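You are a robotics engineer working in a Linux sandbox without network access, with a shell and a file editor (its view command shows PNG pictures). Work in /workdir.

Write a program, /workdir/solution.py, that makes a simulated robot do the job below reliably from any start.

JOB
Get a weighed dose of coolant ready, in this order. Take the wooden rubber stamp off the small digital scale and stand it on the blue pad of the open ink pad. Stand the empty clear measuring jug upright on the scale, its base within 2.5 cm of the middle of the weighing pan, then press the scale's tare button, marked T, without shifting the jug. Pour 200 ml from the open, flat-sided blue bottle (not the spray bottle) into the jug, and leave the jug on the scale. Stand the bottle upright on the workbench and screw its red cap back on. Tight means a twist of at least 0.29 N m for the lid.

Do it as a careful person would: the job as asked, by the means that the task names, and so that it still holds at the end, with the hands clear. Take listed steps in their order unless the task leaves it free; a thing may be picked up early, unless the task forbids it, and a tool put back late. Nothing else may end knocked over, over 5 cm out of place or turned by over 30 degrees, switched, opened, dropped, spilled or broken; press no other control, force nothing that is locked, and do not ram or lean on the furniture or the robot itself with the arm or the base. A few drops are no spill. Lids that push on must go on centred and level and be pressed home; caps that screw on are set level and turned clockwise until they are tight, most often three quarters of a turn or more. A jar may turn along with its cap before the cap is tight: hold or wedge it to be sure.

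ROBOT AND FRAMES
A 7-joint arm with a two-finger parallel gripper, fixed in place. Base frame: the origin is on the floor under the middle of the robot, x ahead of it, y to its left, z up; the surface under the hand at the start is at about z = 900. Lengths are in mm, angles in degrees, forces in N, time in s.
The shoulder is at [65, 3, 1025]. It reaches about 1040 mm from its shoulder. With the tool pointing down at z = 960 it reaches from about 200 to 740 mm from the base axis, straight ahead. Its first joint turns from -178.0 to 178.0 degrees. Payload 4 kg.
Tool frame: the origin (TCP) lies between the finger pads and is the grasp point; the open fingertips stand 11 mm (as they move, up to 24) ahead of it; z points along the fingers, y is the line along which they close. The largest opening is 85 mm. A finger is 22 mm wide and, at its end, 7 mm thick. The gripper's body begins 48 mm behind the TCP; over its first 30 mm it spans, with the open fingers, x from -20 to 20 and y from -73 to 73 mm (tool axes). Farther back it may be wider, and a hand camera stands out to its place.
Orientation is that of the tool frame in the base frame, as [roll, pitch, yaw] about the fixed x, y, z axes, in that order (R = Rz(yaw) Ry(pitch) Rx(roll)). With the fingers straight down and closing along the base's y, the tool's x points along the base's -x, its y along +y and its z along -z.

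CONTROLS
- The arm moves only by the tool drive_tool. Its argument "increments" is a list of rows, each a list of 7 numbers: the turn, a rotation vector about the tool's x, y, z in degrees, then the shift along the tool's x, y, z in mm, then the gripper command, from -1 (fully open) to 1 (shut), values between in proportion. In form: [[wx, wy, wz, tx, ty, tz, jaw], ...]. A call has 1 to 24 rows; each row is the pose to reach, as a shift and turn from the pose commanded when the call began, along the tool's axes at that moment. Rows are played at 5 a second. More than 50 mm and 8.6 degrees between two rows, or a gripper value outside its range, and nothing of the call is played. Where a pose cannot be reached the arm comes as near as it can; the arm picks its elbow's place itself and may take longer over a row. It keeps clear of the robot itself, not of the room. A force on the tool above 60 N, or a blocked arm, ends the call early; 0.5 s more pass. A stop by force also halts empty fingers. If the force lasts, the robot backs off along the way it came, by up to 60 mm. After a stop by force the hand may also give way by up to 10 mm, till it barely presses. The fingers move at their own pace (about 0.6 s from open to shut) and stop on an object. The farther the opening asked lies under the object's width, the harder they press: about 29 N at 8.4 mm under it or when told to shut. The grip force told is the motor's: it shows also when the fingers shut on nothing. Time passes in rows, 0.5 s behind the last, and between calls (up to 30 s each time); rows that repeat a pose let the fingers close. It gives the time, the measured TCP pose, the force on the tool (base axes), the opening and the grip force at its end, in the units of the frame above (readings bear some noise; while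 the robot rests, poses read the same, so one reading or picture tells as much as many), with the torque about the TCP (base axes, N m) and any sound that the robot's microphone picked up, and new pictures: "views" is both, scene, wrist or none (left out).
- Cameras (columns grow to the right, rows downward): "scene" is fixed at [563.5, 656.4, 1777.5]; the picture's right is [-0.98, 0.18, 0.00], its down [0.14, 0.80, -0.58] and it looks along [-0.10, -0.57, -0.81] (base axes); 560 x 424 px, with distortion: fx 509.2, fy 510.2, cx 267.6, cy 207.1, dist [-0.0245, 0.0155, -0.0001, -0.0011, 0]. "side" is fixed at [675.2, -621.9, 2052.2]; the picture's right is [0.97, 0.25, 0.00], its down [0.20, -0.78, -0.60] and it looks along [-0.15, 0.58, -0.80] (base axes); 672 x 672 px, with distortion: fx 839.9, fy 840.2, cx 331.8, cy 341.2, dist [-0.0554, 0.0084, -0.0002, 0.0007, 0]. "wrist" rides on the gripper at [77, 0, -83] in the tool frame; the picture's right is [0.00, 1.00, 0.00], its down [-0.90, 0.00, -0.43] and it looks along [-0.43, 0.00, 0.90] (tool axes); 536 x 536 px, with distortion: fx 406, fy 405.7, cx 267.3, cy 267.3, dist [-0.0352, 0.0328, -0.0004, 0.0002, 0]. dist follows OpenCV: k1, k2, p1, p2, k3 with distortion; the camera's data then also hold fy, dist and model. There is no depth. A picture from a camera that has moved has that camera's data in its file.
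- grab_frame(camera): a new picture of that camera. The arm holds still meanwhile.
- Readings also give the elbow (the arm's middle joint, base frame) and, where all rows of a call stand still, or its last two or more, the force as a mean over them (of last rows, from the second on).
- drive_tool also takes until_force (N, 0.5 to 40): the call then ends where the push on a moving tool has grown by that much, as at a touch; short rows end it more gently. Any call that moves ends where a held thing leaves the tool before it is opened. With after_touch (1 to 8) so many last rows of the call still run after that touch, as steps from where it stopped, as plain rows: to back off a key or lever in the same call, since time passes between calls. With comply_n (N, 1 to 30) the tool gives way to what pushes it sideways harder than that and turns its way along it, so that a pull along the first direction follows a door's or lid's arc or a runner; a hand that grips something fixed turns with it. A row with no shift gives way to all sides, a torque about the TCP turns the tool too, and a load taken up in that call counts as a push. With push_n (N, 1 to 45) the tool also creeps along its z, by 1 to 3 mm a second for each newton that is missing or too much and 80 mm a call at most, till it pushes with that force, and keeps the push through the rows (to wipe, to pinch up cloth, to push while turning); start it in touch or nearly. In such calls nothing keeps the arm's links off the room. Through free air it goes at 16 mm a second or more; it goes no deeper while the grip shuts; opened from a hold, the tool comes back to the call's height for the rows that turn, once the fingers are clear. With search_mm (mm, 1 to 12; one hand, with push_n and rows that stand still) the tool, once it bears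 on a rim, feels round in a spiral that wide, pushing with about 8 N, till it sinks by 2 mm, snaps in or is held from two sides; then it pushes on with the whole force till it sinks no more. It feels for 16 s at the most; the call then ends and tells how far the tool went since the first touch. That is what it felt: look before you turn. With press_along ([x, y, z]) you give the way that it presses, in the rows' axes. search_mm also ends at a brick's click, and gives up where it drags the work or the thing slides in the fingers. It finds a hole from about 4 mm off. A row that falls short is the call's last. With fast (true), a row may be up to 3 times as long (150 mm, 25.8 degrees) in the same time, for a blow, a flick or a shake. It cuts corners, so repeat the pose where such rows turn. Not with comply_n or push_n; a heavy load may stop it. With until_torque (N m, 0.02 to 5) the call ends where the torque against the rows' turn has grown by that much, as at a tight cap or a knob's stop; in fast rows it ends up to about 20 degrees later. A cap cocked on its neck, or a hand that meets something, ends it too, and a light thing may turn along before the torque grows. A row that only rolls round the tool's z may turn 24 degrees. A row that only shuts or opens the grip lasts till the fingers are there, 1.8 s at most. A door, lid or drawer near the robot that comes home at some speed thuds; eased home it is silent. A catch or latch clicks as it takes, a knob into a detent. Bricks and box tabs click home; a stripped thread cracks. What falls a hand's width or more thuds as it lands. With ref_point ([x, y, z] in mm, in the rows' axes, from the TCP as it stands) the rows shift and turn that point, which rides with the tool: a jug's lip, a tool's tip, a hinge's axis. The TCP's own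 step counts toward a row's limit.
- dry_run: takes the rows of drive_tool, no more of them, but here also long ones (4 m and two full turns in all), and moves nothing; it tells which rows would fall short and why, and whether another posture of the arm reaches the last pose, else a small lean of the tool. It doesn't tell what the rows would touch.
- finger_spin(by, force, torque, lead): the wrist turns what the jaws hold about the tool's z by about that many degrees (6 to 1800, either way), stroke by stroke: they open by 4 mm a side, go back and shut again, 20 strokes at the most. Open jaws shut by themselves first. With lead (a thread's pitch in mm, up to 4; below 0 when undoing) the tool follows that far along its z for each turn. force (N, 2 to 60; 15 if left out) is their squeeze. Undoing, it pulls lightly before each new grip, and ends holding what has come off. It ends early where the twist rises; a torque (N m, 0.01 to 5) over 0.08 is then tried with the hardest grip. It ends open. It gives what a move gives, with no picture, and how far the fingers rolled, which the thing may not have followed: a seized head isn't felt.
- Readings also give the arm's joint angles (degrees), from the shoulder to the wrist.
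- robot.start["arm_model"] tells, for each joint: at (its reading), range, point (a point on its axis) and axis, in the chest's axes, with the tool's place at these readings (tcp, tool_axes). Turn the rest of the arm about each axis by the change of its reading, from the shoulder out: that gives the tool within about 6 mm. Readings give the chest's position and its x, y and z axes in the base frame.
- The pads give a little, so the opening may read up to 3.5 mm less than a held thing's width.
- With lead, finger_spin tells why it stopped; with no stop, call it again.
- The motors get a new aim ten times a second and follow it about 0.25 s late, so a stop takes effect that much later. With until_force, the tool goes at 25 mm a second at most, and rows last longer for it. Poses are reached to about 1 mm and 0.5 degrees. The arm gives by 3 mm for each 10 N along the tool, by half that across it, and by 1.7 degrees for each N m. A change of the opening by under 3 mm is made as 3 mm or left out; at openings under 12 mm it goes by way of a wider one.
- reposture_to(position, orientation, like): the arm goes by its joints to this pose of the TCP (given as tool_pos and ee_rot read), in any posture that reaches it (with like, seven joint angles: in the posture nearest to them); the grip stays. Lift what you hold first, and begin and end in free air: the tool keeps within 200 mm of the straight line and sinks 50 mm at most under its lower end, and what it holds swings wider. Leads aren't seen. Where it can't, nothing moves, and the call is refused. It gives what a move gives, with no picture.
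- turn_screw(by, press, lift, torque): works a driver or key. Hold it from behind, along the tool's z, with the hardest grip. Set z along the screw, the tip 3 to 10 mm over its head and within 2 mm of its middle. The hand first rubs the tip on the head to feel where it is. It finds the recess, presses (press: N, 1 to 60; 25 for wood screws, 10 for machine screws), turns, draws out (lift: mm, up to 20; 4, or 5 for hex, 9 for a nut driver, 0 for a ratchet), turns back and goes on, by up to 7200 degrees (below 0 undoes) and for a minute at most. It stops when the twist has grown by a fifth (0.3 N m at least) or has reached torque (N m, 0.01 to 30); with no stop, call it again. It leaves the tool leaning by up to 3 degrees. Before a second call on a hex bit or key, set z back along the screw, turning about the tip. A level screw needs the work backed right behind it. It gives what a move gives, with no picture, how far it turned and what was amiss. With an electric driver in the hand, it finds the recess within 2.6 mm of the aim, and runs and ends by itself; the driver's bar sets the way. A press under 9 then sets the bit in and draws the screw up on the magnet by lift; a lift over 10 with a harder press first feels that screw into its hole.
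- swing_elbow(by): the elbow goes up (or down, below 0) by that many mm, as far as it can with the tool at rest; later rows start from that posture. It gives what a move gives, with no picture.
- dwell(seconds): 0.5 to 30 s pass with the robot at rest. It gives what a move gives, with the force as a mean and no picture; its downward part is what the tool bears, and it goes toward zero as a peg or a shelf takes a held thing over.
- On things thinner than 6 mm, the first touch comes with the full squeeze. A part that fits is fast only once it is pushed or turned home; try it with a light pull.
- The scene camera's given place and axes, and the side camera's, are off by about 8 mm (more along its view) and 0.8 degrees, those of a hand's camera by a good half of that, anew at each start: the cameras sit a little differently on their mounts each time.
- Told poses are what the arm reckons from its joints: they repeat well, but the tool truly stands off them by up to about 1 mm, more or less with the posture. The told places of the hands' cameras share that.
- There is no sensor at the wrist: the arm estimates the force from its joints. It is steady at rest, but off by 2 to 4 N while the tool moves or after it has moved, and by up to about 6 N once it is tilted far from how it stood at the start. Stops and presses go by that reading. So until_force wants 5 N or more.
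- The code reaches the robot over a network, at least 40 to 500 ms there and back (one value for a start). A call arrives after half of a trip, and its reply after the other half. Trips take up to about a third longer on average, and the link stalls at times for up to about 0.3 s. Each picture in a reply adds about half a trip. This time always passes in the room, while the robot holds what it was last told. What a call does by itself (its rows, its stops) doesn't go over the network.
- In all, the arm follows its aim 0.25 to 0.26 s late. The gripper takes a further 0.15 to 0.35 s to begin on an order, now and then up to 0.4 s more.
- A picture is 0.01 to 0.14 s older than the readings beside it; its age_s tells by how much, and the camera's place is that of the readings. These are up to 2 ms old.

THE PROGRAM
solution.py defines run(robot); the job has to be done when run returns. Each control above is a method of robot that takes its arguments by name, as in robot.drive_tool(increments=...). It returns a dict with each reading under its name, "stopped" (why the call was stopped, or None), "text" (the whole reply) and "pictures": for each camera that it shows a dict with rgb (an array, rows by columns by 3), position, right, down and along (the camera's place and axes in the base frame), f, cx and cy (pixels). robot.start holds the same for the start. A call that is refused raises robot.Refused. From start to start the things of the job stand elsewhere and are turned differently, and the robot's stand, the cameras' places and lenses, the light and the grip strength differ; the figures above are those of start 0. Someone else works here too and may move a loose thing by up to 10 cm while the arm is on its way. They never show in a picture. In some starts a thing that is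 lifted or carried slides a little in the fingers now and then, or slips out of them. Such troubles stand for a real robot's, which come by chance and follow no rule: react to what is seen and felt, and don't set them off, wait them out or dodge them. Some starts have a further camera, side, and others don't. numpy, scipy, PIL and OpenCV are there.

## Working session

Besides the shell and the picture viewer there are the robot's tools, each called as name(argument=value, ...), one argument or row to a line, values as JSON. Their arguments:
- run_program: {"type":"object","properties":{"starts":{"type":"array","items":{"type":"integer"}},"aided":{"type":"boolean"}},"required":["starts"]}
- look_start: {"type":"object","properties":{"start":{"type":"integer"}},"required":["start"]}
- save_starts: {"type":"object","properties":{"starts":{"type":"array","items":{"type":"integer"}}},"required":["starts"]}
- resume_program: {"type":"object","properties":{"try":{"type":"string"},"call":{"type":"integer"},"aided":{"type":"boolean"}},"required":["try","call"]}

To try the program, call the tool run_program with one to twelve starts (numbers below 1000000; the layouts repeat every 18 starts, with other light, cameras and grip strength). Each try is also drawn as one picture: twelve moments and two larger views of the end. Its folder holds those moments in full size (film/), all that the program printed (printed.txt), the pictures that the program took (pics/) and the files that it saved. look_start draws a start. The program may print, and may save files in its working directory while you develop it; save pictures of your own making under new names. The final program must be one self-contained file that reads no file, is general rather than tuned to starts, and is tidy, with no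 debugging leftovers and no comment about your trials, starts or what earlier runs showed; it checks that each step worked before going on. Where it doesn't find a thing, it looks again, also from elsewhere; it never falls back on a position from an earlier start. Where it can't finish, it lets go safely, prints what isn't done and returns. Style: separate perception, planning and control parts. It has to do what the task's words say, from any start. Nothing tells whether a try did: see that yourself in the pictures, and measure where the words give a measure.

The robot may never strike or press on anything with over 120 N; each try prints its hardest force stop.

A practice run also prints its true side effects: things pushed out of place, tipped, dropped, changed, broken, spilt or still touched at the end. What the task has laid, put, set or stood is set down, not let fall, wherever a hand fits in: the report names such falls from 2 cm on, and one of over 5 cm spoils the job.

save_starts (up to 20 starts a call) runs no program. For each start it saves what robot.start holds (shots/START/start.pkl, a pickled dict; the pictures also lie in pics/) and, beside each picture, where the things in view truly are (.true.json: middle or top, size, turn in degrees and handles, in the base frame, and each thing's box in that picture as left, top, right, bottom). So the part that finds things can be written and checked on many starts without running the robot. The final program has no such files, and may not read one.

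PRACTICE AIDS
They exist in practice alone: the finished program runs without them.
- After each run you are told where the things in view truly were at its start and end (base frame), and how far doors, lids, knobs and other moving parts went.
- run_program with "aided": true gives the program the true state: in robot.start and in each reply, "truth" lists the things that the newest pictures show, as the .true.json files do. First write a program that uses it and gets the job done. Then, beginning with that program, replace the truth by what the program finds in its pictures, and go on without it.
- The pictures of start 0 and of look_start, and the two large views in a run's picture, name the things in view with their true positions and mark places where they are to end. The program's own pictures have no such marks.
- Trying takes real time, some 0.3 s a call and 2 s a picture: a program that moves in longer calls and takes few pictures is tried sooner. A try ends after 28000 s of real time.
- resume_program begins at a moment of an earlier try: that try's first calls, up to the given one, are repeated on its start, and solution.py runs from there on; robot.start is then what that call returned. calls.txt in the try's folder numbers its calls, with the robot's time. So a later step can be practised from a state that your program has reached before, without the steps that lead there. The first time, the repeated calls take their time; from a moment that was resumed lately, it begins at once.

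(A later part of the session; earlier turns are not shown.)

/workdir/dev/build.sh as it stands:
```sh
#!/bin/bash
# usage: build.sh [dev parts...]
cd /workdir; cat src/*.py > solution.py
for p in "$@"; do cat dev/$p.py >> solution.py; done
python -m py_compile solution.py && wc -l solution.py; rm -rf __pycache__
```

run_program(
  starts=[2017,2018,2019,2020,2021,2022,2023,2024,2025,2026,2027,2028],
)

```text
start 2017: the program ran to its end; ended at 420 s after 231 calls; force stops 0; side effects: none; picture: runs/032_start2017/film.png
truly, at the start (base frame, mm): rubber stamp middle [414.0, -20.0, 957.0], turned 0.0 degrees; ink top [833.0, -35.0, 914.0], turned 6.0 degrees; measuring jug middle [629.0, 142.0, 972.0], turned 0.0 degrees; bench scale pan top [414.0, -20.0, 918.0], turned -90.0 degrees; bench scale tare button middle [310.0, -75.0, 919.0], slid to -0.0 (shut 0.0, open 2.0); coolant bottle middle [307.0, 223.0, 1011.0], turned 94.0 degrees; workbench top top [596.0, 30.0, 900.0], turned -90.0 degrees; lid middle [330.0, 320.0, 911.0], turned 0.0 degrees; bench scale middle [396.0, -20.0, 909.0], turned -90.0 degrees; folder bending handle middle [377.0, 470.0, 962.0], turned to -0.0 degrees (shut 0.0, open 100.0); folder clamp middle [587.0, 470.0, 1064.0], turned to 80.0 degrees (shut 0.0, open 80.0)
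truly, at the end (base frame, mm): rubber stamp middle [834.0, -36.0, 953.0], turned 5.0 degrees; ink top [833.0, -35.0, 914.0], turned 6.0 degrees; measuring jug middle [427.0, -21.0, 990.0], turned -2.0 degrees; bench scale pan top [414.0, -20.0, 918.0], turned -90.0 degrees; bench scale tare button middle [310.0, -75.0, 919.0], slid to -0.0 (shut 0.0, open 2.0); coolant bottle middle [357.0, 196.0, 1011.0], turned 135.0 degrees; workbench top top [596.0, 30.0, 900.0], turned -90.0 degrees
truly, parts that move: bench scale tare button slides from 0 (shut) to 2 (open) mm: -0 at the start, -0 to 1.7 on the way, -0 at the end; folder bending handle turns from 0 (shut) to 100 (open) degrees: -0 at the start, -0 to -0 on the way, -0 at the end; folder clamp turns from 0 (shut) to 80 (open) degrees: 80 at the start, 80 to 80 on the way, 80 at the end; press lever turns from 0 (shut) to 80 (open) degrees: -0 at the start, -0 to -0 on the way, -0 at the end; degreaser bottle trigger turns from 0 (shut) to 20 (open) degrees: -0 at the start, -0 to -0 on the way, -0 at the end; middle workbench drawer slides from 0 (shut) to 445 (open) mm: 0 at the start, 0 to 0 on the way, 0 at the end; left workbench drawer slides from 0 (shut) to 445 (open) mm: 0 at the start, 0 to 0 on the way, 0 at the end
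The scale shows 200 g.

start 2018: the program ran to its end; ended at 462 s after 210 calls; force stops 0; side effects: none; picture: runs/032_start2018/film.png
truly, at the start (base frame, mm): rubber stamp middle [208.0, -378.0, 957.0], turned -45.0 degrees; ink top [478.0, -458.0, 914.0], turned -8.0 degrees; measuring jug middle [684.0, -275.0, 972.0], turned -45.0 degrees; bench scale pan top [208.0, -378.0, 918.0], turned -135.0 degrees; bench scale tare button middle [95.0, -343.0, 919.0], slid to -0.0 (shut 0.0, open 2.0); coolant bottle middle [287.0, -205.0, 1011.0], turned 65.0 degrees; workbench top top [372.0, -471.0, 900.0], turned -135.0 degrees; bench scale middle [195.0, -365.0, 909.0], turned -135.0 degrees; lid middle [389.0, -78.0, 911.0], turned -45.0 degrees; ink pad middle [483.0, -422.0, 908.0], turned -8.0 degrees
truly, at the end (base frame, mm): rubber stamp middle [479.0, -460.0, 953.0], turned -9.0 degrees; ink top [478.0, -458.0, 914.0], turned -8.0 degrees; measuring jug middle [214.0, -390.0, 990.0], turned -45.0 degrees; bench scale pan top [208.0, -378.0, 918.0], turned -135.0 degrees; bench scale tare button middle [95.0, -343.0, 919.0], slid to -0.0 (shut 0.0, open 2.0); coolant bottle middle [271.0, -235.0, 1011.0], turned 33.0 degrees; workbench top top [372.0, -471.0, 900.0], turned -135.0 degrees
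truly, parts that move: bench scale tare button slides from 0 (shut) to 2 (open) mm: -0 at the start, -0 to 1.4 on the way, -0 at the end; press lever turns from 0 (shut) to 80 (open) degrees: -0 at the start, -0 to -0 on the way, -0 at the end; press ram slides from 0 (shut) to 69 (open) mm: 0 at the start, 0 to 0 on the way, 0 at the end; folder bending handle turns from 0 (shut) to 100 (open) degrees: -0 at the start, -0 to -0 on the way, -0 at the end; folder clamp turns from 0 (shut) to 80 (open) degrees: 80 at the start, 80 to 80 on the way, 80 at the end; degreaser bottle trigger turns from 0 (shut) to 20 (open) degrees: -0 at the start, -0 to -0 on the way, -0 at the end; middle workbench drawer slides from 0 (shut) to 445 (open) mm: 0 at the start, 0 to 0 on the way, 0 at the end; top right parts cabinet drawer slides from 0 (shut) to 125 (open) mm: 0 at the start, 0 to 0 on the way, 0 at the end
The scale shows 200 g.
Setback: not where it was: the bottle.

start 2019: the program ran to its end; ended at 433 s after 226 calls; force stops 0; side effects: none; picture: runs/032_start2019/film.png
truly, at the start (base frame, mm): rubber stamp middle [414.0, 180.0, 957.0], turned 0.0 degrees; ink top [759.0, 164.0, 914.0], turned 5.0 degrees; measuring jug middle [632.0, 359.0, 972.0], turned 0.0 degrees; bench scale pan top [414.0, 180.0, 918.0], turned -90.0 degrees; bench scale tare button middle [310.0, 125.0, 919.0], slid to -0.0 (shut 0.0, open 2.0); coolant bottle middle [415.0, 361.0, 1011.0], turned 37.0 degrees; workbench top top [596.0, 230.0, 900.0], turned -90.0 degrees; bench scale middle [396.0, 180.0, 909.0], turned -90.0 degrees
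truly, at the end (base frame, mm): rubber stamp middle [762.0, 163.0, 953.0], turned 7.0 degrees; ink top [759.0, 164.0, 914.0], turned 5.0 degrees; measuring jug middle [430.0, 177.0, 990.0], turned -4.0 degrees; bench scale pan top [414.0, 180.0, 918.0], turned -90.0 degrees; bench scale tare button middle [310.0, 125.0, 919.0], slid to -0.0 (shut 0.0, open 2.0); coolant bottle middle [425.0, 355.0, 1011.0], turned -38.0 degrees; workbench top top [596.0, 230.0, 900.0], turned -90.0 degrees
truly, parts that move: bench scale tare button slides from 0 (shut) to 2 (open) mm: -0 at the start, -0 to 1.7 on the way, -0 at the end; degreaser bottle trigger turns from 0 (shut) to 20 (open) degrees: -0 at the start, -0 to -0 on the way, -0 at the end; folder bending handle turns from 0 (shut) to 100 (open) degrees: -0 at the start, -0 to -0 on the way, -0 at the end; folder clamp turns from 0 (shut) to 80 (open) degrees: 80 at the start, 80 to 80 on the way, 80 at the end
The scale shows 202 g.
Setback: not where it was: the bottle.

start 2020: the program ran to its end; ended at 405 s after 216 calls; force stops 0; side effects: none; picture: runs/032_start2020/film.png
truly, at the start (base frame, mm): rubber stamp middle [660.0, -4.0, 957.0], turned 45.0 degrees; ink top [838.0, 251.0, 914.0], turned -180.0 degrees; measuring jug middle [686.0, 425.0, 972.0], turned 45.0 degrees; bench scale pan top [660.0, -4.0, 918.0], turned -45.0 degrees; bench scale tare button middle [626.0, -117.0, 919.0], slid to -0.0 (shut 0.0, open 2.0); coolant bottle middle [548.0, 231.0, 1011.0], turned 152.0 degrees; workbench top top [754.0, 160.0, 900.0], turned -45.0 degrees; lid middle [361.0, 177.0, 911.0], turned 45.0 degrees; folder bending handle middle [288.0, 316.0, 962.0],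 turned to -0.0 degrees (shut 0.0, open 100.0); folder clamp middle [436.0, 464.0, 1064.0], turned to 80.0 degrees (shut 0.0, open 80.0)
truly, at the end (base frame, mm): rubber stamp middle [841.0, 252.0, 953.0], turned -1.0 degrees; ink top [838.0, 251.0, 914.0], turned -180.0 degrees; measuring jug middle [669.0, 6.0, 990.0], turned 48.0 degrees; bench scale tare button middle [626.0, -117.0, 919.0], slid to -0.0 (shut 0.0, open 2.0); coolant bottle middle [521.0, 237.0, 1011.0], turned 65.0 degrees; workbench top top [754.0, 160.0, 900.0], turned -45.0 degrees
truly, parts that move: bench scale tare button slides from 0 (shut) to 2 (open) mm: -0 at the start, -0 to 1.5 on the way, -0 at the end; folder bending handle turns from 0 (shut) to 100 (open) degrees: -0 at the start, -0 to -0 on the way, -0 at the end; folder clamp turns from 0 (shut) to 80 (open) degrees: 80 at the start, 80 to 80 on the way, 80 at the end; press lever turns from 0 (shut) to 80 (open) degrees: -0 at the start, -0 to -0 on the way, -0 at the end; press ram slides from 0 (shut) to 69 (open) mm: 0 at the start, 0 to 0 on the way, 0 at the end; degreaser bottle trigger turns from 0 (shut) to 20 (open) degrees: -0 at the start, -0 to -0 on the way, -0 at the end; top right parts cabinet drawer slides from 0 (shut) to 125 (open) mm: 0 at the start, 0 to 0 on the way, 0 at the end; middle right parts cabinet drawer slides from 0 (shut) to 125 (open) mm: 0 at the start, 0 to 0 on the way, 0 at the end
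The scale shows 204 g.

start 2021: the program ran to its end; ended at 442 s after 225 calls; force stops 0; side effects: none; picture: runs/032_start2021/film.png
truly, at the start (base frame, mm): rubber stamp middle [364.0, -520.0, 957.0], turned 0.0 degrees; ink top [769.0, -438.0, 914.0], turned -156.0 degrees; measuring jug middle [679.0, -257.0, 972.0], turned 0.0 degrees; bench scale pan top [364.0, -520.0, 918.0], turned -90.0 degrees; bench scale tare button middle [260.0, -575.0, 919.0], slid to -0.0 (shut 0.0, open 2.0); coolant bottle middle [348.0, -336.0, 1011.0], turned 25.0 degrees; workbench top top [546.0, -470.0, 900.0], turned -90.0 degrees; lid middle [280.0, -180.0, 911.0], turned 0.0 degrees; bench scale middle [346.0, -520.0, 909.0], turned -90.0 degrees
truly, at the end (base frame, mm): rubber stamp middle [772.0, -435.0, 953.0], turned 23.0 degrees; ink top [769.0, -438.0, 914.0], turned -156.0 degrees; measuring jug middle [380.0, -518.0, 990.0], turned 5.0 degrees; bench scale pan top [364.0, -520.0, 918.0], turned -90.0 degrees; bench scale tare button middle [260.0, -575.0, 919.0], slid to -0.0 (shut 0.0, open 2.0); coolant bottle middle [358.0, -335.0, 1011.0], turned -33.0 degrees; workbench top top [546.0, -470.0, 900.0], turned -90.0 degrees; press lever middle [351.0, 265.0, 1243.0], turned to -0.0 degrees (shut 0.0, open 80.0); press ram middle [316.0, 310.0, 1127.0], slid to 0.0 (shut 0.0, open 69.0); marking die middle [316.0, 310.0, 1020.0], slid to -0.0 (shut 0.0, open 12.0)
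truly, parts that move: bench scale tare button slides from 0 (shut) to 2 (open) mm: -0 at the start, -0 to 1.6 on the way, -0 at the end; press lever turns from 0 (shut) to 80 (open) degrees: -0 at the start, -0 to -0 on the way, -0 at the end; folder clamp turns from 0 (shut) to 80 (open) degrees: 80 at the start, 80 to 80 on the way, 80 at the end; press ram slides from 0 (shut) to 69 (open) mm: 0 at the start, 0 to 0 on the way, 0 at the end; marking die slides from 0 (shut) to 12 (open) mm: -0 at the start, -0 to -0 on the way, -0 at the end; folder bending handle turns from 0 (shut) to 100 (open) degrees: -0 at the start, -0 to -0 on the way, -0 at the end; degreaser bottle trigger turns from 0 (shut) to 20 (open) degrees: -0 at the start, -0 to -0 on the way, -0 at the end; top right parts cabinet drawer slides from 0 (shut) to 125 (open) mm: 0 at the start, 0 to 0 on the way, 0 at the end
The scale shows 200 g.

start 2022: the program ran to its end; ended at 495 s after 230 calls; force stops 0; side effects: none; picture: runs/032_start2022/film.png
truly, at the start (base frame, mm): rubber stamp middle [660.0, -75.0, 957.0], turned 45.0 degrees; ink top [848.0, 101.0, 914.0], turned 85.0 degrees; measuring jug middle [587.0, 239.0, 972.0], turned 45.0 degrees; bench scale pan top [660.0, -75.0, 918.0], turned -45.0 degrees; bench scale tare button middle [626.0, -188.0, 919.0], slid to -0.0 (shut 0.0, open 2.0); coolant bottle middle [525.0, 25.0, 1011.0], turned 163.0 degrees; workbench top top [754.0, 89.0, 900.0], turned -45.0 degrees
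truly, at the end (base frame, mm): rubber stamp middle [847.0, 102.0, 953.0], turned 86.0 degrees; ink top [848.0, 101.0, 914.0], turned 85.0 degrees; measuring jug middle [674.0, -67.0, 990.0], turned 41.0 degrees; bench scale pan top [660.0, -75.0, 918.0], turned -45.0 degrees; bench scale tare button middle [626.0, -188.0, 919.0], slid to -0.0 (shut 0.0, open 2.0); coolant bottle middle [525.0, 35.0, 1011.0], turned -154.0 degrees; workbench top top [754.0, 89.0, 900.0], turned -45.0 degrees
truly, parts that move: bench scale tare button slides from 0 (shut) to 2 (open) mm: -0 at the start, -0 to 1 on the way, -0 at the end; folder clamp turns from 0 (shut) to 80 (open) degrees: 80 at the start, 80 to 80 on the way, 80 at the end; press lever turns from 0 (shut) to 80 (open) degrees: -0 at the start, -0 to -0 on the way, -0 at the end; press ram slides from 0 (shut) to 69 (open) mm: 0 at the start, 0 to 0 on the way, 0 at the end; folder bending handle turns from 0 (shut) to 100 (open) degrees: -0 at the start, -0 to -0 on the way, -0 at the end; degreaser bottle trigger turns from 0 (shut) to 20 (open) degrees: -0 at the start, -0 to -0 on the way, -0 at the end
The scale shows 197 g.

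start 2023: the program ran to its end; ended at 373 s after 224 calls; force stops 0; side effects: none; picture: runs/032_start2023/film.png
truly, at the start (base frame, mm): rubber stamp middle [314.0, 80.0, 957.0], turned 0.0 degrees; ink top [651.0, 118.0, 914.0], turned 58.0 degrees; measuring jug middle [650.0, 515.0, 972.0], turned 0.0 degrees; bench scale pan top [314.0, 80.0, 918.0], turned -90.0 degrees; bench scale tare button middle [210.0, 25.0, 919.0], slid to -0.0 (shut 0.0, open 2.0); coolant bottle middle [316.0, 380.0, 1011.0], turned 72.0 degrees; workbench top top [496.0, 130.0, 900.0], turned -90.0 degrees; bench scale middle [296.0, 80.0, 909.0], turned -90.0 degrees; sponge middle [596.0, -70.0, 916.0]; ink pad middle [620.0, 137.0, 908.0], turned 58.0 degrees
truly, at the end (base frame, mm): rubber stamp middle [656.0, 119.0, 953.0], turned 60.0 degrees; ink top [651.0, 118.0, 914.0], turned 58.0 degrees; measuring jug middle [330.0, 80.0, 990.0], turned -6.0 degrees; bench scale pan top [314.0, 80.0, 918.0], turned -90.0 degrees; bench scale tare button middle [210.0, 25.0, 919.0], slid to -0.0 (shut 0.0, open 2.0); coolant bottle middle [339.0, 357.0, 1011.0], turned -29.0 degrees; workbench top top [496.0, 130.0, 900.0], turned -90.0 degrees
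truly, parts that move: bench scale tare button slides from 0 (shut) to 2 (open) mm: -0 at the start, -0 to 1.7 on the way, -0 at the end; degreaser bottle trigger turns from 0 (shut) to 20 (open) degrees: -0 at the start, -0 to -0 on the way, -0 at the end; folder bending handle turns from 0 (shut) to 100 (open) degrees: -0 at the start, -0 to -0 on the way, -0 at the end; folder clamp turns from 0 (shut) to 80 (open) degrees: 80 at the start, 80 to 80 on the way, 80 at the end; top right parts cabinet drawer slides from 0 (shut) to 125 (open) mm: 0 at the start, 0 to 0 on the way, 0 at the end; middle right parts cabinet drawer slides from 0 (shut) to 125 (open) mm: 0 at the start, 0 to 0 on the way, 0 at the end; bottom right parts cabinet drawer slides from 0 (shut) to 125 (open) mm: 0 at the start, 0 to 0 on the way, 0 at the end; middle middle parts cabinet drawer slides from 0 (shut) to 125 (open) mm: 0 at the start, 0 to 0 on the way, 0 at the end
The scale shows 201 g.

start 2024: the program ran to its end; ended at 469 s after 216 calls; force stops 0; side effects: none; picture: runs/032_start2024/film.png
truly, at the start (base frame, mm): rubber stamp middle [660.0, -75.0, 957.0], turned 45.0 degrees; ink top [845.0, 191.0, 914.0], turned 178.0 degrees; measuring jug middle [716.0, 324.0, 972.0], turned 45.0 degrees; bench scale pan top [660.0, -75.0, 918.0], turned -45.0 degrees; bench scale tare button middle [626.0, -187.0, 919.0], slid to -0.0 (shut 0.0, open 2.0); coolant bottle middle [505.0, 130.0, 1011.0], turned -84.0 degrees; workbench top top [754.0, 89.0, 900.0], turned -45.0 degrees; folder clamp middle [436.0, 393.0, 1064.0], turned to 80.0 degrees (shut 0.0, open 80.0); press lever middle [96.0, 471.0, 1243.0], turned to -0.0 degrees (shut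 0.0, open 80.0); folder bending handle middle [288.0, 245.0, 962.0], turned to -0.0 degrees (shut 0.0, open 100.0); press ram middle [40.0, 478.0, 1127.0], slid to 0.0 (shut 0.0, open 69.0); lid middle [361.0, 106.0, 911.0], turned 45.0 degrees; marking die middle [40.0, 478.0, 1020.0], slid to -0.0 (shut 0.0, open 12.0)
truly, at the end (base frame, mm): rubber stamp middle [843.0, 184.0, 953.0], turned 3.0 degrees; ink top [845.0, 191.0, 914.0], turned 178.0 degrees; measuring jug middle [669.0, -65.0, 990.0], turned 46.0 degrees; bench scale pan top [660.0, -75.0, 918.0], turned -45.0 degrees; bench scale tare button middle [626.0, -187.0, 919.0], slid to -0.0 (shut 0.0, open 2.0); coolant bottle middle [510.0, 141.0, 1011.0], turned -124.0 degrees; workbench top top [754.0, 89.0, 900.0], turned -45.0 degrees
truly, parts that move: bench scale tare button slides from 0 (shut) to 2 (open) mm: -0 at the start, -0 to 1.7 on the way, -0 at the end; folder clamp turns from 0 (shut) to 80 (open) degrees: 80 at the start, 80 to 80 on the way, 80 at the end; press lever turns from 0 (shut) to 80 (open) degrees: -0 at the start, -0 to -0 on the way, -0 at the end; folder bending handle turns from 0 (shut) to 100 (open) degrees: -0 at the start, -0 to -0 on the way, -0 at the end; press ram slides from 0 (shut) to 69 (open) mm: 0 at the start, 0 to 0 on the way, 0 at the end; marking die slides from 0 (shut) to 12 (open) mm: -0 at the start, -0 to -0 on the way, -0 at the end; middle workbench drawer slides from 0 (shut) to 445 (open) mm: 0 at the start, 0 to 0 on the way, 0 at the end; top right parts cabinet drawer slides from 0 (shut) to 125 (open) mm: 0 at the start, 0 to 0 on the way, 0 at the end
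The scale shows 199 g.

start 2025: the program ran to its end; ended at 383 s after 178 calls; force stops 0; side effects: jug tipped; picture: runs/032_start2025/film.png
truly, at the start (base frame, mm): rubber stamp middle [378.0, 208.0, 957.0], turned 45.0 degrees; ink top [470.0, 430.0, 914.0], turned 20.0 degrees; measuring jug middle [310.0, 727.0, 972.0], turned 45.0 degrees; bench scale pan top [378.0, 208.0, 918.0], turned -45.0 degrees; bench scale tare button middle [343.0, 95.0, 919.0], slid to -0.0 (shut 0.0, open 2.0); coolant bottle middle [240.0, 286.0, 1011.0], turned 56.0 degrees; workbench top top [471.0, 372.0, 900.0], turned -45.0 degrees; lid middle [78.0, 389.0, 911.0], turned 45.0 degrees; folder bending handle middle [5.0, 528.0, 962.0], turned to -0.0 degrees (shut 0.0, open 100.0); folder clamp middle [153.0, 676.0, 1064.0], turned to 80.0 degrees (shut 0.0, open 80.0)
truly, at the end (base frame, mm): rubber stamp middle [472.0, 432.0, 953.0], turned 20.0 degrees; ink top [470.0, 429.0, 914.0], turned 20.0 degrees; measuring jug middle [468.0, 608.0, 952.0], turned 31.0 degrees; bench scale pan top [378.0, 208.0, 918.0], turned -45.0 degrees; bench scale tare button middle [343.0, 95.0, 919.0], slid to -0.0 (shut 0.0, open 2.0); coolant bottle middle [240.0, 286.0, 1011.0], turned 56.0 degrees; workbench top top [471.0, 372.0, 900.0], turned -45.0 degrees; folder clamp middle [153.0, 676.0, 1064.0], turned to 80.0 degrees (shut 0.0, open 80.0); folder bending handle middle [5.0, 528.0, 962.0], turned to -0.0 degrees (shut 0.0, open 100.0); lid middle [78.0, 389.0, 911.0], turned 45.0 degrees; press lever middle [-187.0, 754.0, 1243.0], turned to -0.0 degrees (shut 0.0, open 80.0)
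truly, parts that move: bench scale tare button slides from 0 (shut) to 2 (open) mm: -0 at the start, -0 to -0 on the way, -0 at the end; folder bending handle turns from 0 (shut) to 100 (open) degrees: -0 at the start, -0 to -0 on the way, -0 at the end; folder clamp turns from 0 (shut) to 80 (open) degrees: 80 at the start, 80 to 80 on the way, 80 at the end; top right parts cabinet drawer slides from 0 (shut) to 125 (open) mm: 0 at the start, 0 to 0 on the way, 0 at the end; middle right parts cabinet drawer slides from 0 (shut) to 125 (open) mm: 0 at the start, 0 to 0 on the way, 0 at the end; bottom right parts cabinet drawer slides from 0 (shut) to 125 (open) mm: 0 at the start, 0 to 0 on the way, 0 at the end; deburring machine switch turns from 0 (shut) to 90 (open) degrees: 0 at the start, 0 to 0 on the way, 0 at the end; press lever turns from 0 (shut) to 80 (open) degrees: -0 at the start, -0 to -0 on the way, -0 at the end
Setback: the jug is not in the fingers as it should be.
While backing off: the arm fell short of its way.
Setback: the jug is not to be seen.
Setback: the jug is not to be seen.
Setback: not where it was: the jug.
Setback: not where it was: the jug.
Setback: not where it was: the jug.
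Setback: there is no room to take the jug.
Setback: there is no room to take the jug.
Not done: stand the jug on the scale.
Not done: tare the scale.
Not done: pour the dose and stand the bottle on the bench.
Not done: screw the cap on.
Not done: tighten the cap.
Not done: check the result.

start 2026: the program ran to its end; ended at 475 s after 240 calls; force stops 0; side effects: none; picture: runs/032_start2026/film.png
truly, at the start (base frame, mm): rubber stamp middle [378.0, 279.0, 957.0], turned 45.0 degrees; ink top [492.0, 613.0, 914.0], turned 175.0 degrees; measuring jug middle [307.0, 790.0, 972.0], turned 45.0 degrees; bench scale pan top [378.0, 279.0, 918.0], turned -45.0 degrees; bench scale tare button middle [343.0, 166.0, 919.0], slid to -0.0 (shut 0.0, open 2.0); coolant bottle middle [177.0, 496.0, 1011.0], turned 143.0 degrees; workbench top top [471.0, 443.0, 900.0], turned -45.0 degrees; bench scale middle [365.0, 266.0, 909.0], turned -45.0 degrees; lid middle [78.0, 460.0, 911.0], turned 45.0 degrees
truly, at the end (base frame, mm): rubber stamp middle [495.0, 616.0, 953.0], turned -5.0 degrees; ink top [492.0, 613.0, 914.0], turned 175.0 degrees; measuring jug middle [388.0, 286.0, 990.0], turned 47.0 degrees; bench scale tare button middle [343.0, 166.0, 919.0], slid to -0.0 (shut 0.0, open 2.0); coolant bottle middle [258.0, 447.0, 1011.0], turned 136.0 degrees; workbench top top [471.0, 443.0, 900.0], turned -45.0 degrees
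truly, parts that move: bench scale tare button slides from 0 (shut) to 2 (open) mm: -0 at the start, -0 to 1.5 on the way, -0 at the end; folder bending handle turns from 0 (shut) to 100 (open) degrees: -0 at the start, -0 to -0 on the way, -0 at the end; folder clamp turns from 0 (shut) to 80 (open) degrees: 80 at the start, 80 to 80 on the way, 80 at the end; degreaser bottle trigger turns from 0 (shut) to 20 (open) degrees: -0 at the start, -0 to -0 on the way, -0 at the end; middle workbench drawer slides from 0 (shut) to 445 (open) mm: 0 at the start, 0 to 0 on the way, 0 at the end; top right parts cabinet drawer slides from 0 (shut) to 125 (open) mm: 0 at the start, 0 to 0 on the way, 0 at the end; middle right parts cabinet drawer slides from 0 (shut) to 125 (open) mm: 0 at the start, 0 to 0 on the way, 0 at the end; bottom right parts cabinet drawer slides from 0 (shut) to 125 (open) mm: 0 at the start, 0 to 0 on the way, 0 at the end
Setback: the arm was stopped (the arm was blocked (arm near the robot's body); the commanded pose is now the measured one).
Setback: the arm was stopped (the arm was blocked (arm near the robot's body); the commanded pose is now the measured one).
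Setback: the arm was stopped (the arm was blocked (arm near the robot's body); the commanded pose is now the measured one).
Setback: the arm was stopped (the arm was blocked (arm near the robot's body); the commanded pose is now the measured one).
Setback: the arm was stopped (the arm was blocked (arm near the robot's body); the commanded pose is now the measured one).
Setback: the arm was stopped (the arm was blocked (arm near the robot's body); the commanded pose is now the measured one).
The scale shows 199 g.
Setback: not where it was: the bottle.

start 2027: the program ran to its end; ended at 478 s after 221 calls; force stops 0; side effects: none; picture: runs/032_start2027/film.png
truly, at the start (base frame, mm): rubber stamp middle [660.0, -4.0, 957.0], turned 45.0 degrees; ink top [802.0, 204.0, 914.0], turned -105.0 degrees; measuring jug middle [611.0, 296.0, 972.0], turned 45.0 degrees; bench scale pan top [660.0, -4.0, 918.0], turned -45.0 degrees; bench scale tare button middle [626.0, -117.0, 919.0], slid to -0.0 (shut 0.0, open 2.0); coolant bottle middle [511.0, 111.0, 1011.0], turned -10.0 degrees; workbench top top [754.0, 160.0, 900.0], turned -45.0 degrees; folder bending handle middle [288.0, 316.0, 962.0], turned to -0.0 degrees (shut 0.0, open 100.0); folder clamp middle [436.0, 464.0, 1064.0], turned to 80.0 degrees (shut 0.0, open 80.0); lid middle [361.0, 177.0, 911.0], turned 45.0 degrees; press lever middle [96.0, 542.0, 1243.0], turned to -0.0 degrees (shut 0.0, open 80.0)
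truly, at the end (base frame, mm): rubber stamp middle [803.0, 203.0, 953.0], turned 75.0 degrees; ink top [802.0, 204.0, 914.0], turned -105.0 degrees; measuring jug middle [671.0, 6.0, 990.0], turned 48.0 degrees; bench scale pan top [660.0, -4.0, 918.0], turned -45.0 degrees; bench scale tare button middle [626.0, -117.0, 919.0], slid to -0.0 (shut 0.0, open 2.0); coolant bottle middle [514.0, 112.0, 1011.0], turned 42.0 degrees; workbench top top [754.0, 160.0, 900.0], turned -45.0 degrees
truly, parts that move: bench scale tare button slides from 0 (shut) to 2 (open) mm: -0 at the start, -0 to 1.5 on the way, -0 at the end; folder bending handle turns from 0 (shut) to 100 (open) degrees: -0 at the start, -0 to -0 on the way, -0 at the end; folder clamp turns from 0 (shut) to 80 (open) degrees: 80 at the start, 80 to 80 on the way, 80 at the end; press lever turns from 0 (shut) to 80 (open) degrees: -0 at the start, -0 to -0 on the way, -0 at the end; press ram slides from 0 (shut) to 69 (open) mm: 0 at the start, 0 to 0 on the way, 0 at the end
Setback: not where it was: the jug.
The scale shows 203 g.

start 2028: the program ran to its end; ended at 415 s after 229 calls; force stops 0; side effects: none; picture: runs/032_start2028/film.png
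truly, at the start (base frame, mm): rubber stamp middle [519.0, 66.0, 957.0], turned 45.0 degrees; ink top [742.0, 284.0, 914.0], turned -35.0 degrees; measuring jug middle [469.0, 575.0, 972.0], turned 45.0 degrees; bench scale pan top [519.0, 66.0, 918.0], turned -45.0 degrees; bench scale tare button middle [484.0, -46.0, 919.0], slid to -0.0 (shut 0.0, open 2.0); coolant bottle middle [363.0, 241.0, 1011.0], turned -116.0 degrees; workbench top top [612.0, 231.0, 900.0], turned -45.0 degrees; bench scale middle [506.0, 54.0, 909.0], turned -45.0 degrees
truly, at the end (base frame, mm): rubber stamp middle [745.0, 287.0, 953.0], turned -36.0 degrees; ink top [742.0, 284.0, 914.0], turned -36.0 degrees; measuring jug middle [532.0, 76.0, 990.0], turned 41.0 degrees; bench scale pan top [519.0, 66.0, 918.0], turned -45.0 degrees; bench scale tare button middle [484.0, -46.0, 919.0], slid to -0.0 (shut 0.0, open 2.0); coolant bottle middle [389.0, 245.0, 1011.0], turned -108.0 degrees; workbench top top [612.0, 231.0, 900.0], turned -45.0 degrees
truly, parts that move: bench scale tare button slides from 0 (shut) to 2 (open) mm: -0 at the start, -0 to 1.6 on the way, -0 at the end; folder clamp turns from 0 (shut) to 80 (open) degrees: 80 at the start, 80 to 80 on the way, 80 at the end; press lever turns from 0 (shut) to 80 (open) degrees: -0 at the start, -0 to -0 on the way, -0 at the end; folder bending handle turns from 0 (shut) to 100 (open) degrees: -0 at the start, -0 to -0 on the way, -0 at the end; degreaser bottle trigger turns from 0 (shut) to 20 (open) degrees: -0 at the start, -0 to -0 on the way, -0 at the end; top right parts cabinet drawer slides from 0 (shut) to 125 (open) mm: 0 at the start, 0 to 0 on the way, 0 at the end; middle right parts cabinet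 drawer slides from 0 (shut) to 125 (open) mm: 0 at the start, 0 to 0 on the way, 0 at the end; bottom right parts cabinet drawer slides from 0 (shut) to 125 (open) mm: 0 at the start, 0 to 0 on the way, 0 at the end
The scale shows 201 g.
```

View /workdir/runs/032_start2025/film.png

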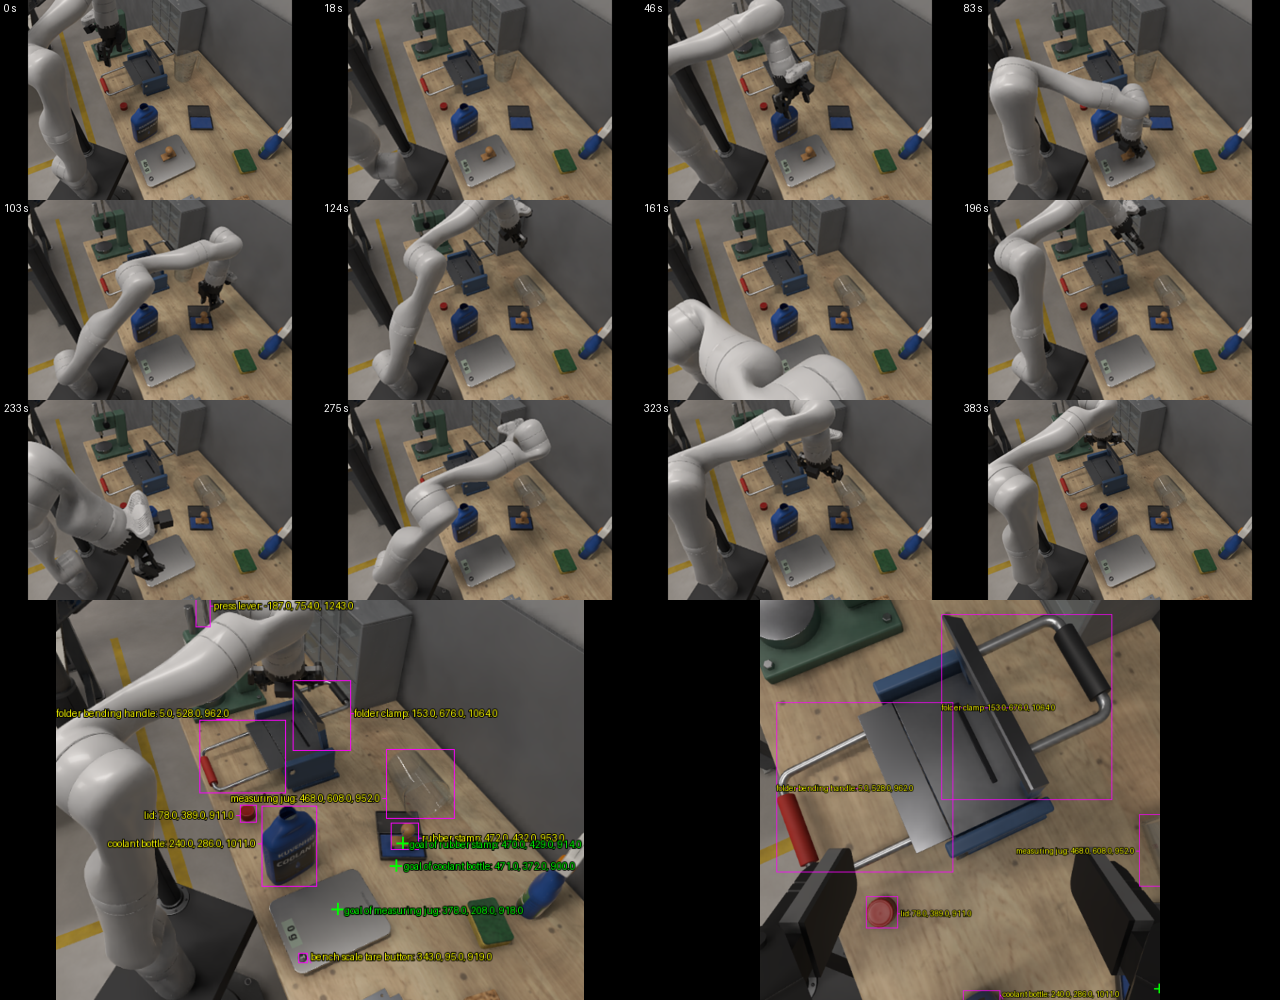

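```bash
cd /workdir && ls runs/032_start2025 && sed -n 28,75p runs/032_start2025/calls.txt | cut -c1-220; cat tmp/t74.py | head -40
```

```text
calls.txt
film
film.png
pics
printed.txt
solution.py
28 85.0 s drive_tool
29 86.4 s drive_tool
30 89.3 s drive_tool
31 89.5 s grab_frame
32 90.9 s drive_tool
33 96.1 s drive_tool
34 97.6 s drive_tool
35 99.2 s drive_tool
36 99.4 s grab_frame
37 103.3 s drive_tool
38 105.8 s reposture_to
39 106.1 s grab_frame
40 107.7 s drive_tool
41 107.9 s grab_frame
42 110.9 s drive_tool
43 112.7 s drive_tool
44 114.0 s drive_tool
45 115.4 s drive_tool
46 117.1 s drive_tool
47 118.4 s dwell
48 120.2 s drive_tool
49 121.9 s drive_tool
50 124.2 s reposture_to
51 126.5 s reposture_to
52 128.2 s drive_tool
53 128.4 s grab_frame
54 132.6 s reposture_to
55 132.8 s grab_frame
56 139.2 s reposture_to
57 139.5 s grab_frame
58 143.6 s reposture_to
59 144.6 s reposture_to
60 144.9 s grab_frame
61 147.5 s reposture_to
62 147.8 s grab_frame
63 150.2 s reposture_to
64 150.5 s grab_frame
65 153.0 s reposture_to
66 153.2 s grab_frame
67 155.8 s reposture_to
68 156.1 s grab_frame
69 161.1 s reposture_to
70 164.2 s reposture_to
71 164.4 s grab_frame
72 167.3 s reposture_to
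73 169.6 s reposture_to
74 171.6 s reposture_to
75 171.9 s grab_frame
import sys; sys.path.insert(0,'/workdir/tmp')
from t70 import *
import json,os
def disk(run):
    P={}
    for f in sorted(glob.glob(f'/workdir/runs/{run}/pics/*_wrist.png')):
        p=json.load(open(f[:-3]+'json')); p['rgb']=cv2.imread(f)[...,::-1].copy(); P[int(os.path.basename(f)[:3])]=p
    return P
if __name__=='__main__':
    P=disk('029_start2011'); K=sorted(P); E=Eyes(); E.calibrate([P[k] for k in K[1:10]]); print(E.wood,E.mount[:3,3])
    ims=[]
    np.set_printoptions(precision=2)
    for k in (117,128,160,192):
        v=E.hand_view(P[k],57.); pts=v.project(apply(v.told@inv(WRIST_CAMERA)@inv(BODY_GRIP),ring(14,186)))
        print(k,sample(v.tones,pts).mean(0),sample(P[k]['rgb'],pts).mean(0),sample(v.clear,pts).mean())
        im=P[k]['rgb'].copy()
        for p in pts: cv2.circle(im,tuple(np.int32(p)),2,(0,255,0),-1)
        ims.append(im)
    montage('m',ims,4,360)
```

```bash
cd /workdir && dev/build.sh rec watch && cat dev/logs.py dev/x2.py dev/x3.py tmp/t70.py
```

```text
2024 solution.py
import pickle,cv2,sys,glob,numpy as np
sys.path.insert(0,'/workdir/dev')
from world import *
np.set_printoptions(precision=1,suppress=True,linewidth=200)
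def load(run):
    L=pickle.load(open(f'/workdir/runs/{run}/log.pkl','rb')); return L
def pic(e,c='wrist'):
    p=dict(e['pics'][c]); p['rgb']=cv2.imdecode(p['rgb'],1); return p
def save(name,rgb): cv2.imwrite(f'/workdir/tmp/{name}.png',np.ascontiguousarray(rgb[...,::-1]))
def montage(name,ims,cols,w,labels=None):
    t=[]
    for i,im in enumerate(ims):
        im=cv2.resize(im,(w,int(w*ims[0].shape[0]/ims[0].shape[1])),interpolation=cv2.INTER_AREA if w<im.shape[1] else cv2.INTER_CUBIC)
        if im.ndim==2: im=np.dstack([im]*3)
        im=np.ascontiguousarray(im)
        if labels: cv2.putText(im,str(labels[i]),(2,12),0,.42,(255,255,0),1)
        t.append(im)
    t+=[t[0]*0]*(-len(t)%cols)
    save(name,np.vstack([np.hstack(t[i:i+cols]) for i in range(0,len(t),cols)]))
def project(p,pts):
    R=np.array([p['right'],p['down'],p['along']]); K=np.array([[p['f'],0,p['cx']],[0,p['fy'],p['cy']],[0,0,1]])
    q=(np.atleast_2d(pts)-p['position'])@R.T
    return cv2.projectPoints(q,np.zeros(3),np.zeros(3),K,np.array(p['dist']))[0][:,0]


# ---------------------------------------------------------------- dev: force the handle grasp once
_js=Planner.jug_to_scale; _tr=Planner.transfer; _S={}
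def _jug(self,q): return _js(self,q) if _S.get('done') else None
def _transfer(self,name,options,opening,width,*a,**k):
    if width==HANDLE_WIDTH:
        want=[0,4,8,12,12,12][int(REC.start['tool_pos'][0]*10)%6]
        options=[(c+10*abs(90-abs(yaw_of(g))-want),g,e) for c,g,e in options]
    p=_tr(self,name,options,opening,width,*a,**k)
    if width==HANDLE_WIDTH:
        _S['done']=1
        if p: _say('handle skew',round(90-abs(yaw_of(p.grip))),'lean',round(180-tilt_of(p.grip)),'goal',p.way[-1][:2,3],round(yaw_of(p.way[-1])))
    return p
Planner.jug_to_scale=_jug; Planner.transfer=_transfer


# ---------------------------------------------------------------- dev: go on from a logged moment
def dev_run(robot):
    import glob,re
    J=Job(robot)
    for f in sorted(glob.glob('/workdir/runs/02[12]*/trace.txt')):
        I=[int(m[1]) for m in re.finditer(r'(?m)^(\d+) \S+ ([\d.]+) \S+ p\[(.*?)\]',open(f).read()) if abs(float(m[2])-robot.start['clock'])<15 and norm(np.array(eval(m[3]))-robot.start['tool_pos'])<8]
        if I: break
    L=_pk.load(open(f.replace('trace.txt','log.pkl'),'rb'))
    print(f,I,robot.start.get('stopped'),robot.start['finger_gap'])
    J.eyes.calibrate([{**e['pics']['wrist'],'rgb':cv2.imdecode(e['pics']['wrist']['rgb'],1)} for e in L if e['where'].startswith('survey') and 'wrist' in e['pics']][:9])
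    J.places.update(L[I[0]]['places']); J.first_places=next(e['places'] for e in L if e['where'].startswith('move_stamp')); J.surveyed=True
    J.cameras=['wrist','scene']; REC.T.update(L[I[0]]['T'])
    steps=J.open_steps
    if '022' in f:
        J.doubtful.add('stamp'); J.open_steps=lambda:[s for s in steps() if 'stamp' in s[1]]
        return print(J.work())
    J.tared=True; J.arm.jaw=1.0; J.open_steps=lambda:[s for s in steps() if 'pour' in s[1]]
    J.held='bottle',Plan(None,OPEN,BODY_WIDTH,BODY_GRIP,BODY_LEAD,[]); b=J.places['bottle']
    J.way_back=[partial(J.arm.move,b@k) for k in BODY_LEAD]+[J.release,partial(J.lower,b@BODY_GRIP)]
    g=max(i for i in range(I[0]+1) if L[i]['where'].endswith('take/move/drive'))
    J.way_back+=[partial(J.arm.repose,np.array(e['rep']['joint angles'])) for e in L[g:I[0]] if e['name']!='grab_frame']
    try: J.watch_bottle()
    except Setback as s: print('seen:',s)
    J.recover(); print(J.work())
import sys; sys.path.insert(0,'/workdir/dev')
from logs import *
ns=lib(); globals().update({k:v for k,v in ns.items() if k not in('start','truth')})
def eyes_for(L):
    E=Eyes(); E.calibrate([pic(e) for e in L if e['where'].startswith('survey') and 'wrist' in e['pics']][:9]); return E
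def draw(im,view,name,frame,col):
    for cue,pts,_ in view.edges(LOOKS[name],frame):
        for p in view.project(pts): cv2.circle(im,tuple(np.int32(p*2)),1,col,-1)
if __name__=='__main__':
  ims=[]
  for s,items in ((50,[(42,'stamp'),(67,'stamp')]),(53,[(35,'pad'),(247,'stamp')]),(61,[(85,'stamp')])):
    L=load(f'028_start{s}'); E=eyes_for(L)
    for i,n in items:
        e=L[i]; P=e['places']; v=E.hand_view(pic(e),e['rep']['finger_gap'])
        im=cv2.resize(pic(e)['rgb'],None,None,2,2)
        M=Matcher(LOOKS[n],[v]); f,sc=M.refine(P[n]); print(s,i,n,'fit',round(sc,2),apart(f,P[n]),'tones',M.tone_share(apply(f,LOOKS[n].probes)[None],unseen=1))
        draw(im,v,n,P[n],(0,255,0))
        C=E._candidates(n,[v],P,P[n][:3,3],115)
        for c in C[:3]: print('    ',round(c.score,2),c.good,np.round(apart(c.frame,P[n])),round(tilt_of(c.frame)))
        if C: draw(im,v,n,C[0].frame,(255,0,255))
        ims.append(im)
  montage('m',ims,3,500)
```

run_program(
  starts=[2025,2026],
  aided=true,
)

```text
start 2025: the program ran to its end; ended at 411 s after 220 calls; force stops 0; side effects: none; picture: runs/033_start2025/film.png
truly, at the start (base frame, mm): rubber stamp middle [378.0, 208.0, 957.0], turned 45.0 degrees; ink top [470.0, 430.0, 914.0], turned 20.0 degrees; measuring jug middle [310.0, 727.0, 972.0], turned 45.0 degrees; bench scale pan top [378.0, 208.0, 918.0], turned -45.0 degrees; bench scale tare button middle [343.0, 95.0, 919.0], slid to -0.0 (shut 0.0, open 2.0); coolant bottle middle [240.0, 286.0, 1011.0], turned 56.0 degrees; workbench top top [471.0, 372.0, 900.0], turned -45.0 degrees; lid middle [78.0, 389.0, 911.0], turned 45.0 degrees; folder bending handle middle [5.0, 528.0, 962.0], turned to -0.0 degrees (shut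 0.0, open 100.0); folder clamp middle [153.0, 676.0, 1064.0], turned to 80.0 degrees (shut 0.0, open 80.0)
truly, at the end (base frame, mm): rubber stamp middle [472.0, 432.0, 953.0], turned 20.0 degrees; ink top [470.0, 430.0, 914.0], turned 20.0 degrees; measuring jug middle [388.0, 215.0, 990.0], turned 45.0 degrees; bench scale pan top [378.0, 208.0, 918.0], turned -45.0 degrees; bench scale tare button middle [343.0, 95.0, 919.0], slid to -0.0 (shut 0.0, open 2.0); coolant bottle middle [298.0, 357.0, 1011.0], turned -33.0 degrees; workbench top top [471.0, 372.0, 900.0], turned -45.0 degrees
truly, parts that move: bench scale tare button slides from 0 (shut) to 2 (open) mm: -0 at the start, -0 to 1.4 on the way, -0 at the end; folder bending handle turns from 0 (shut) to 100 (open) degrees: -0 at the start, -0 to -0 on the way, -0 at the end; folder clamp turns from 0 (shut) to 80 (open) degrees: 80 at the start, 80 to 80 on the way, 80 at the end; top right parts cabinet drawer slides from 0 (shut) to 125 (open) mm: 0 at the start, 0 to 0 on the way, 0 at the end; middle right parts cabinet drawer slides from 0 (shut) to 125 (open) mm: 0 at the start, 0 to 0 on the way, 0 at the end; bottom right parts cabinet drawer slides from 0 (shut) to 125 (open) mm: 0 at the start, 0 to 0 on the way, 0 at the end
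    56 survey {'scale': 2.1, 'pad': 1.3, 'stamp': 1.6, 'bottle': 1.5, 'cap': 1.2, 'jug': 3.3, 'folder': [-133.0, 492.0], 'spray': [401.0, -154.0]} mount [-2.3  3.8  0.8]
    260 squeeze 35.7 onset 72.5(69)=13 last 197 201 204 198 201 201 201 fallbacks 0 of 41
The scale shows 201 g.
    389 dabs 1 turns 257-(264) 263+(3) 265+(2) 266+(2)
calls 220 pictures 94 clock 410.7 real 1243 cpu 39

start 2026: the program ran to its end; ended at 14 s after 11 calls; force stops 0; side effects: none; picture: runs/033_start2026/film.png
truly, at the start (base frame, mm): rubber stamp middle [378.0, 279.0, 957.0], turned 45.0 degrees; ink top [492.0, 613.0, 914.0], turned 175.0 degrees; measuring jug middle [307.0, 790.0, 972.0], turned 45.0 degrees; bench scale pan top [378.0, 279.0, 918.0], turned -45.0 degrees; bench scale tare button middle [343.0, 166.0, 919.0], slid to -0.0 (shut 0.0, open 2.0); coolant bottle middle [177.0, 496.0, 1011.0], turned 143.0 degrees; workbench top top [471.0, 443.0, 900.0], turned -45.0 degrees; bench scale middle [365.0, 266.0, 909.0], turned -45.0 degrees; lid middle [78.0, 460.0, 911.0], turned 45.0 degrees
truly, at the end (base frame, mm): rubber stamp middle [378.0, 279.0, 957.0], turned 45.0 degrees; ink top [492.0, 613.0, 914.0], turned 175.0 degrees; measuring jug middle [307.0, 790.0, 972.0], turned 45.0 degrees; bench scale pan top [378.0, 279.0, 918.0], turned -45.0 degrees; bench scale tare button middle [343.0, 166.0, 919.0], slid to -0.0 (shut 0.0, open 2.0); coolant bottle middle [177.0, 496.0, 1011.0], turned 143.0 degrees; workbench top top [471.0, 443.0, 900.0], turned -45.0 degrees
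truly, parts that move: bench scale tare button slides from 0 (shut) to 2 (open) mm: -0 at the start, -0 to -0 on the way, -0 at the end
Setback: the arm was stopped (the arm was blocked (arm near the robot's body); the commanded pose is now the measured one).
Setback: the arm was stopped (the arm was blocked (arm near the robot's body); the commanded pose is now the measured one).
Setback: the arm was stopped (the arm was blocked (arm near the robot's body); the commanded pose is now the measured one).
Setback: the arm was stopped (stopped in row 2: the arm was blocked (arm near the robot's body); the commanded pose is now the measured one).
Setback: the arm was stopped (the arm was blocked (arm near the robot's body); the commanded pose is now the measured one).
Setback: the arm was stopped (stopped in row 4: the arm was blocked (forearm on the robot's body); the commanded pose is now the measured one).
Setback: the arm was stopped (stopped in row 2: the arm was blocked (arm near the robot's body); the commanded pose is now the measured one).
Setback: the arm was stopped (the arm was blocked (forearm on the robot's body); the commanded pose is now the measured one).
Not done: find the things.
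Not done: stand the stamp on the ink pad.
Not done: stand the jug on the scale.
Not done: tare the scale.
Not done: pour the dose and stand the bottle on the bench.
Not done: screw the cap on.
Not done: tighten the cap.
Not done: check the result.
calls 9 pictures 3 clock 13.4 real 16 cpu 1
```

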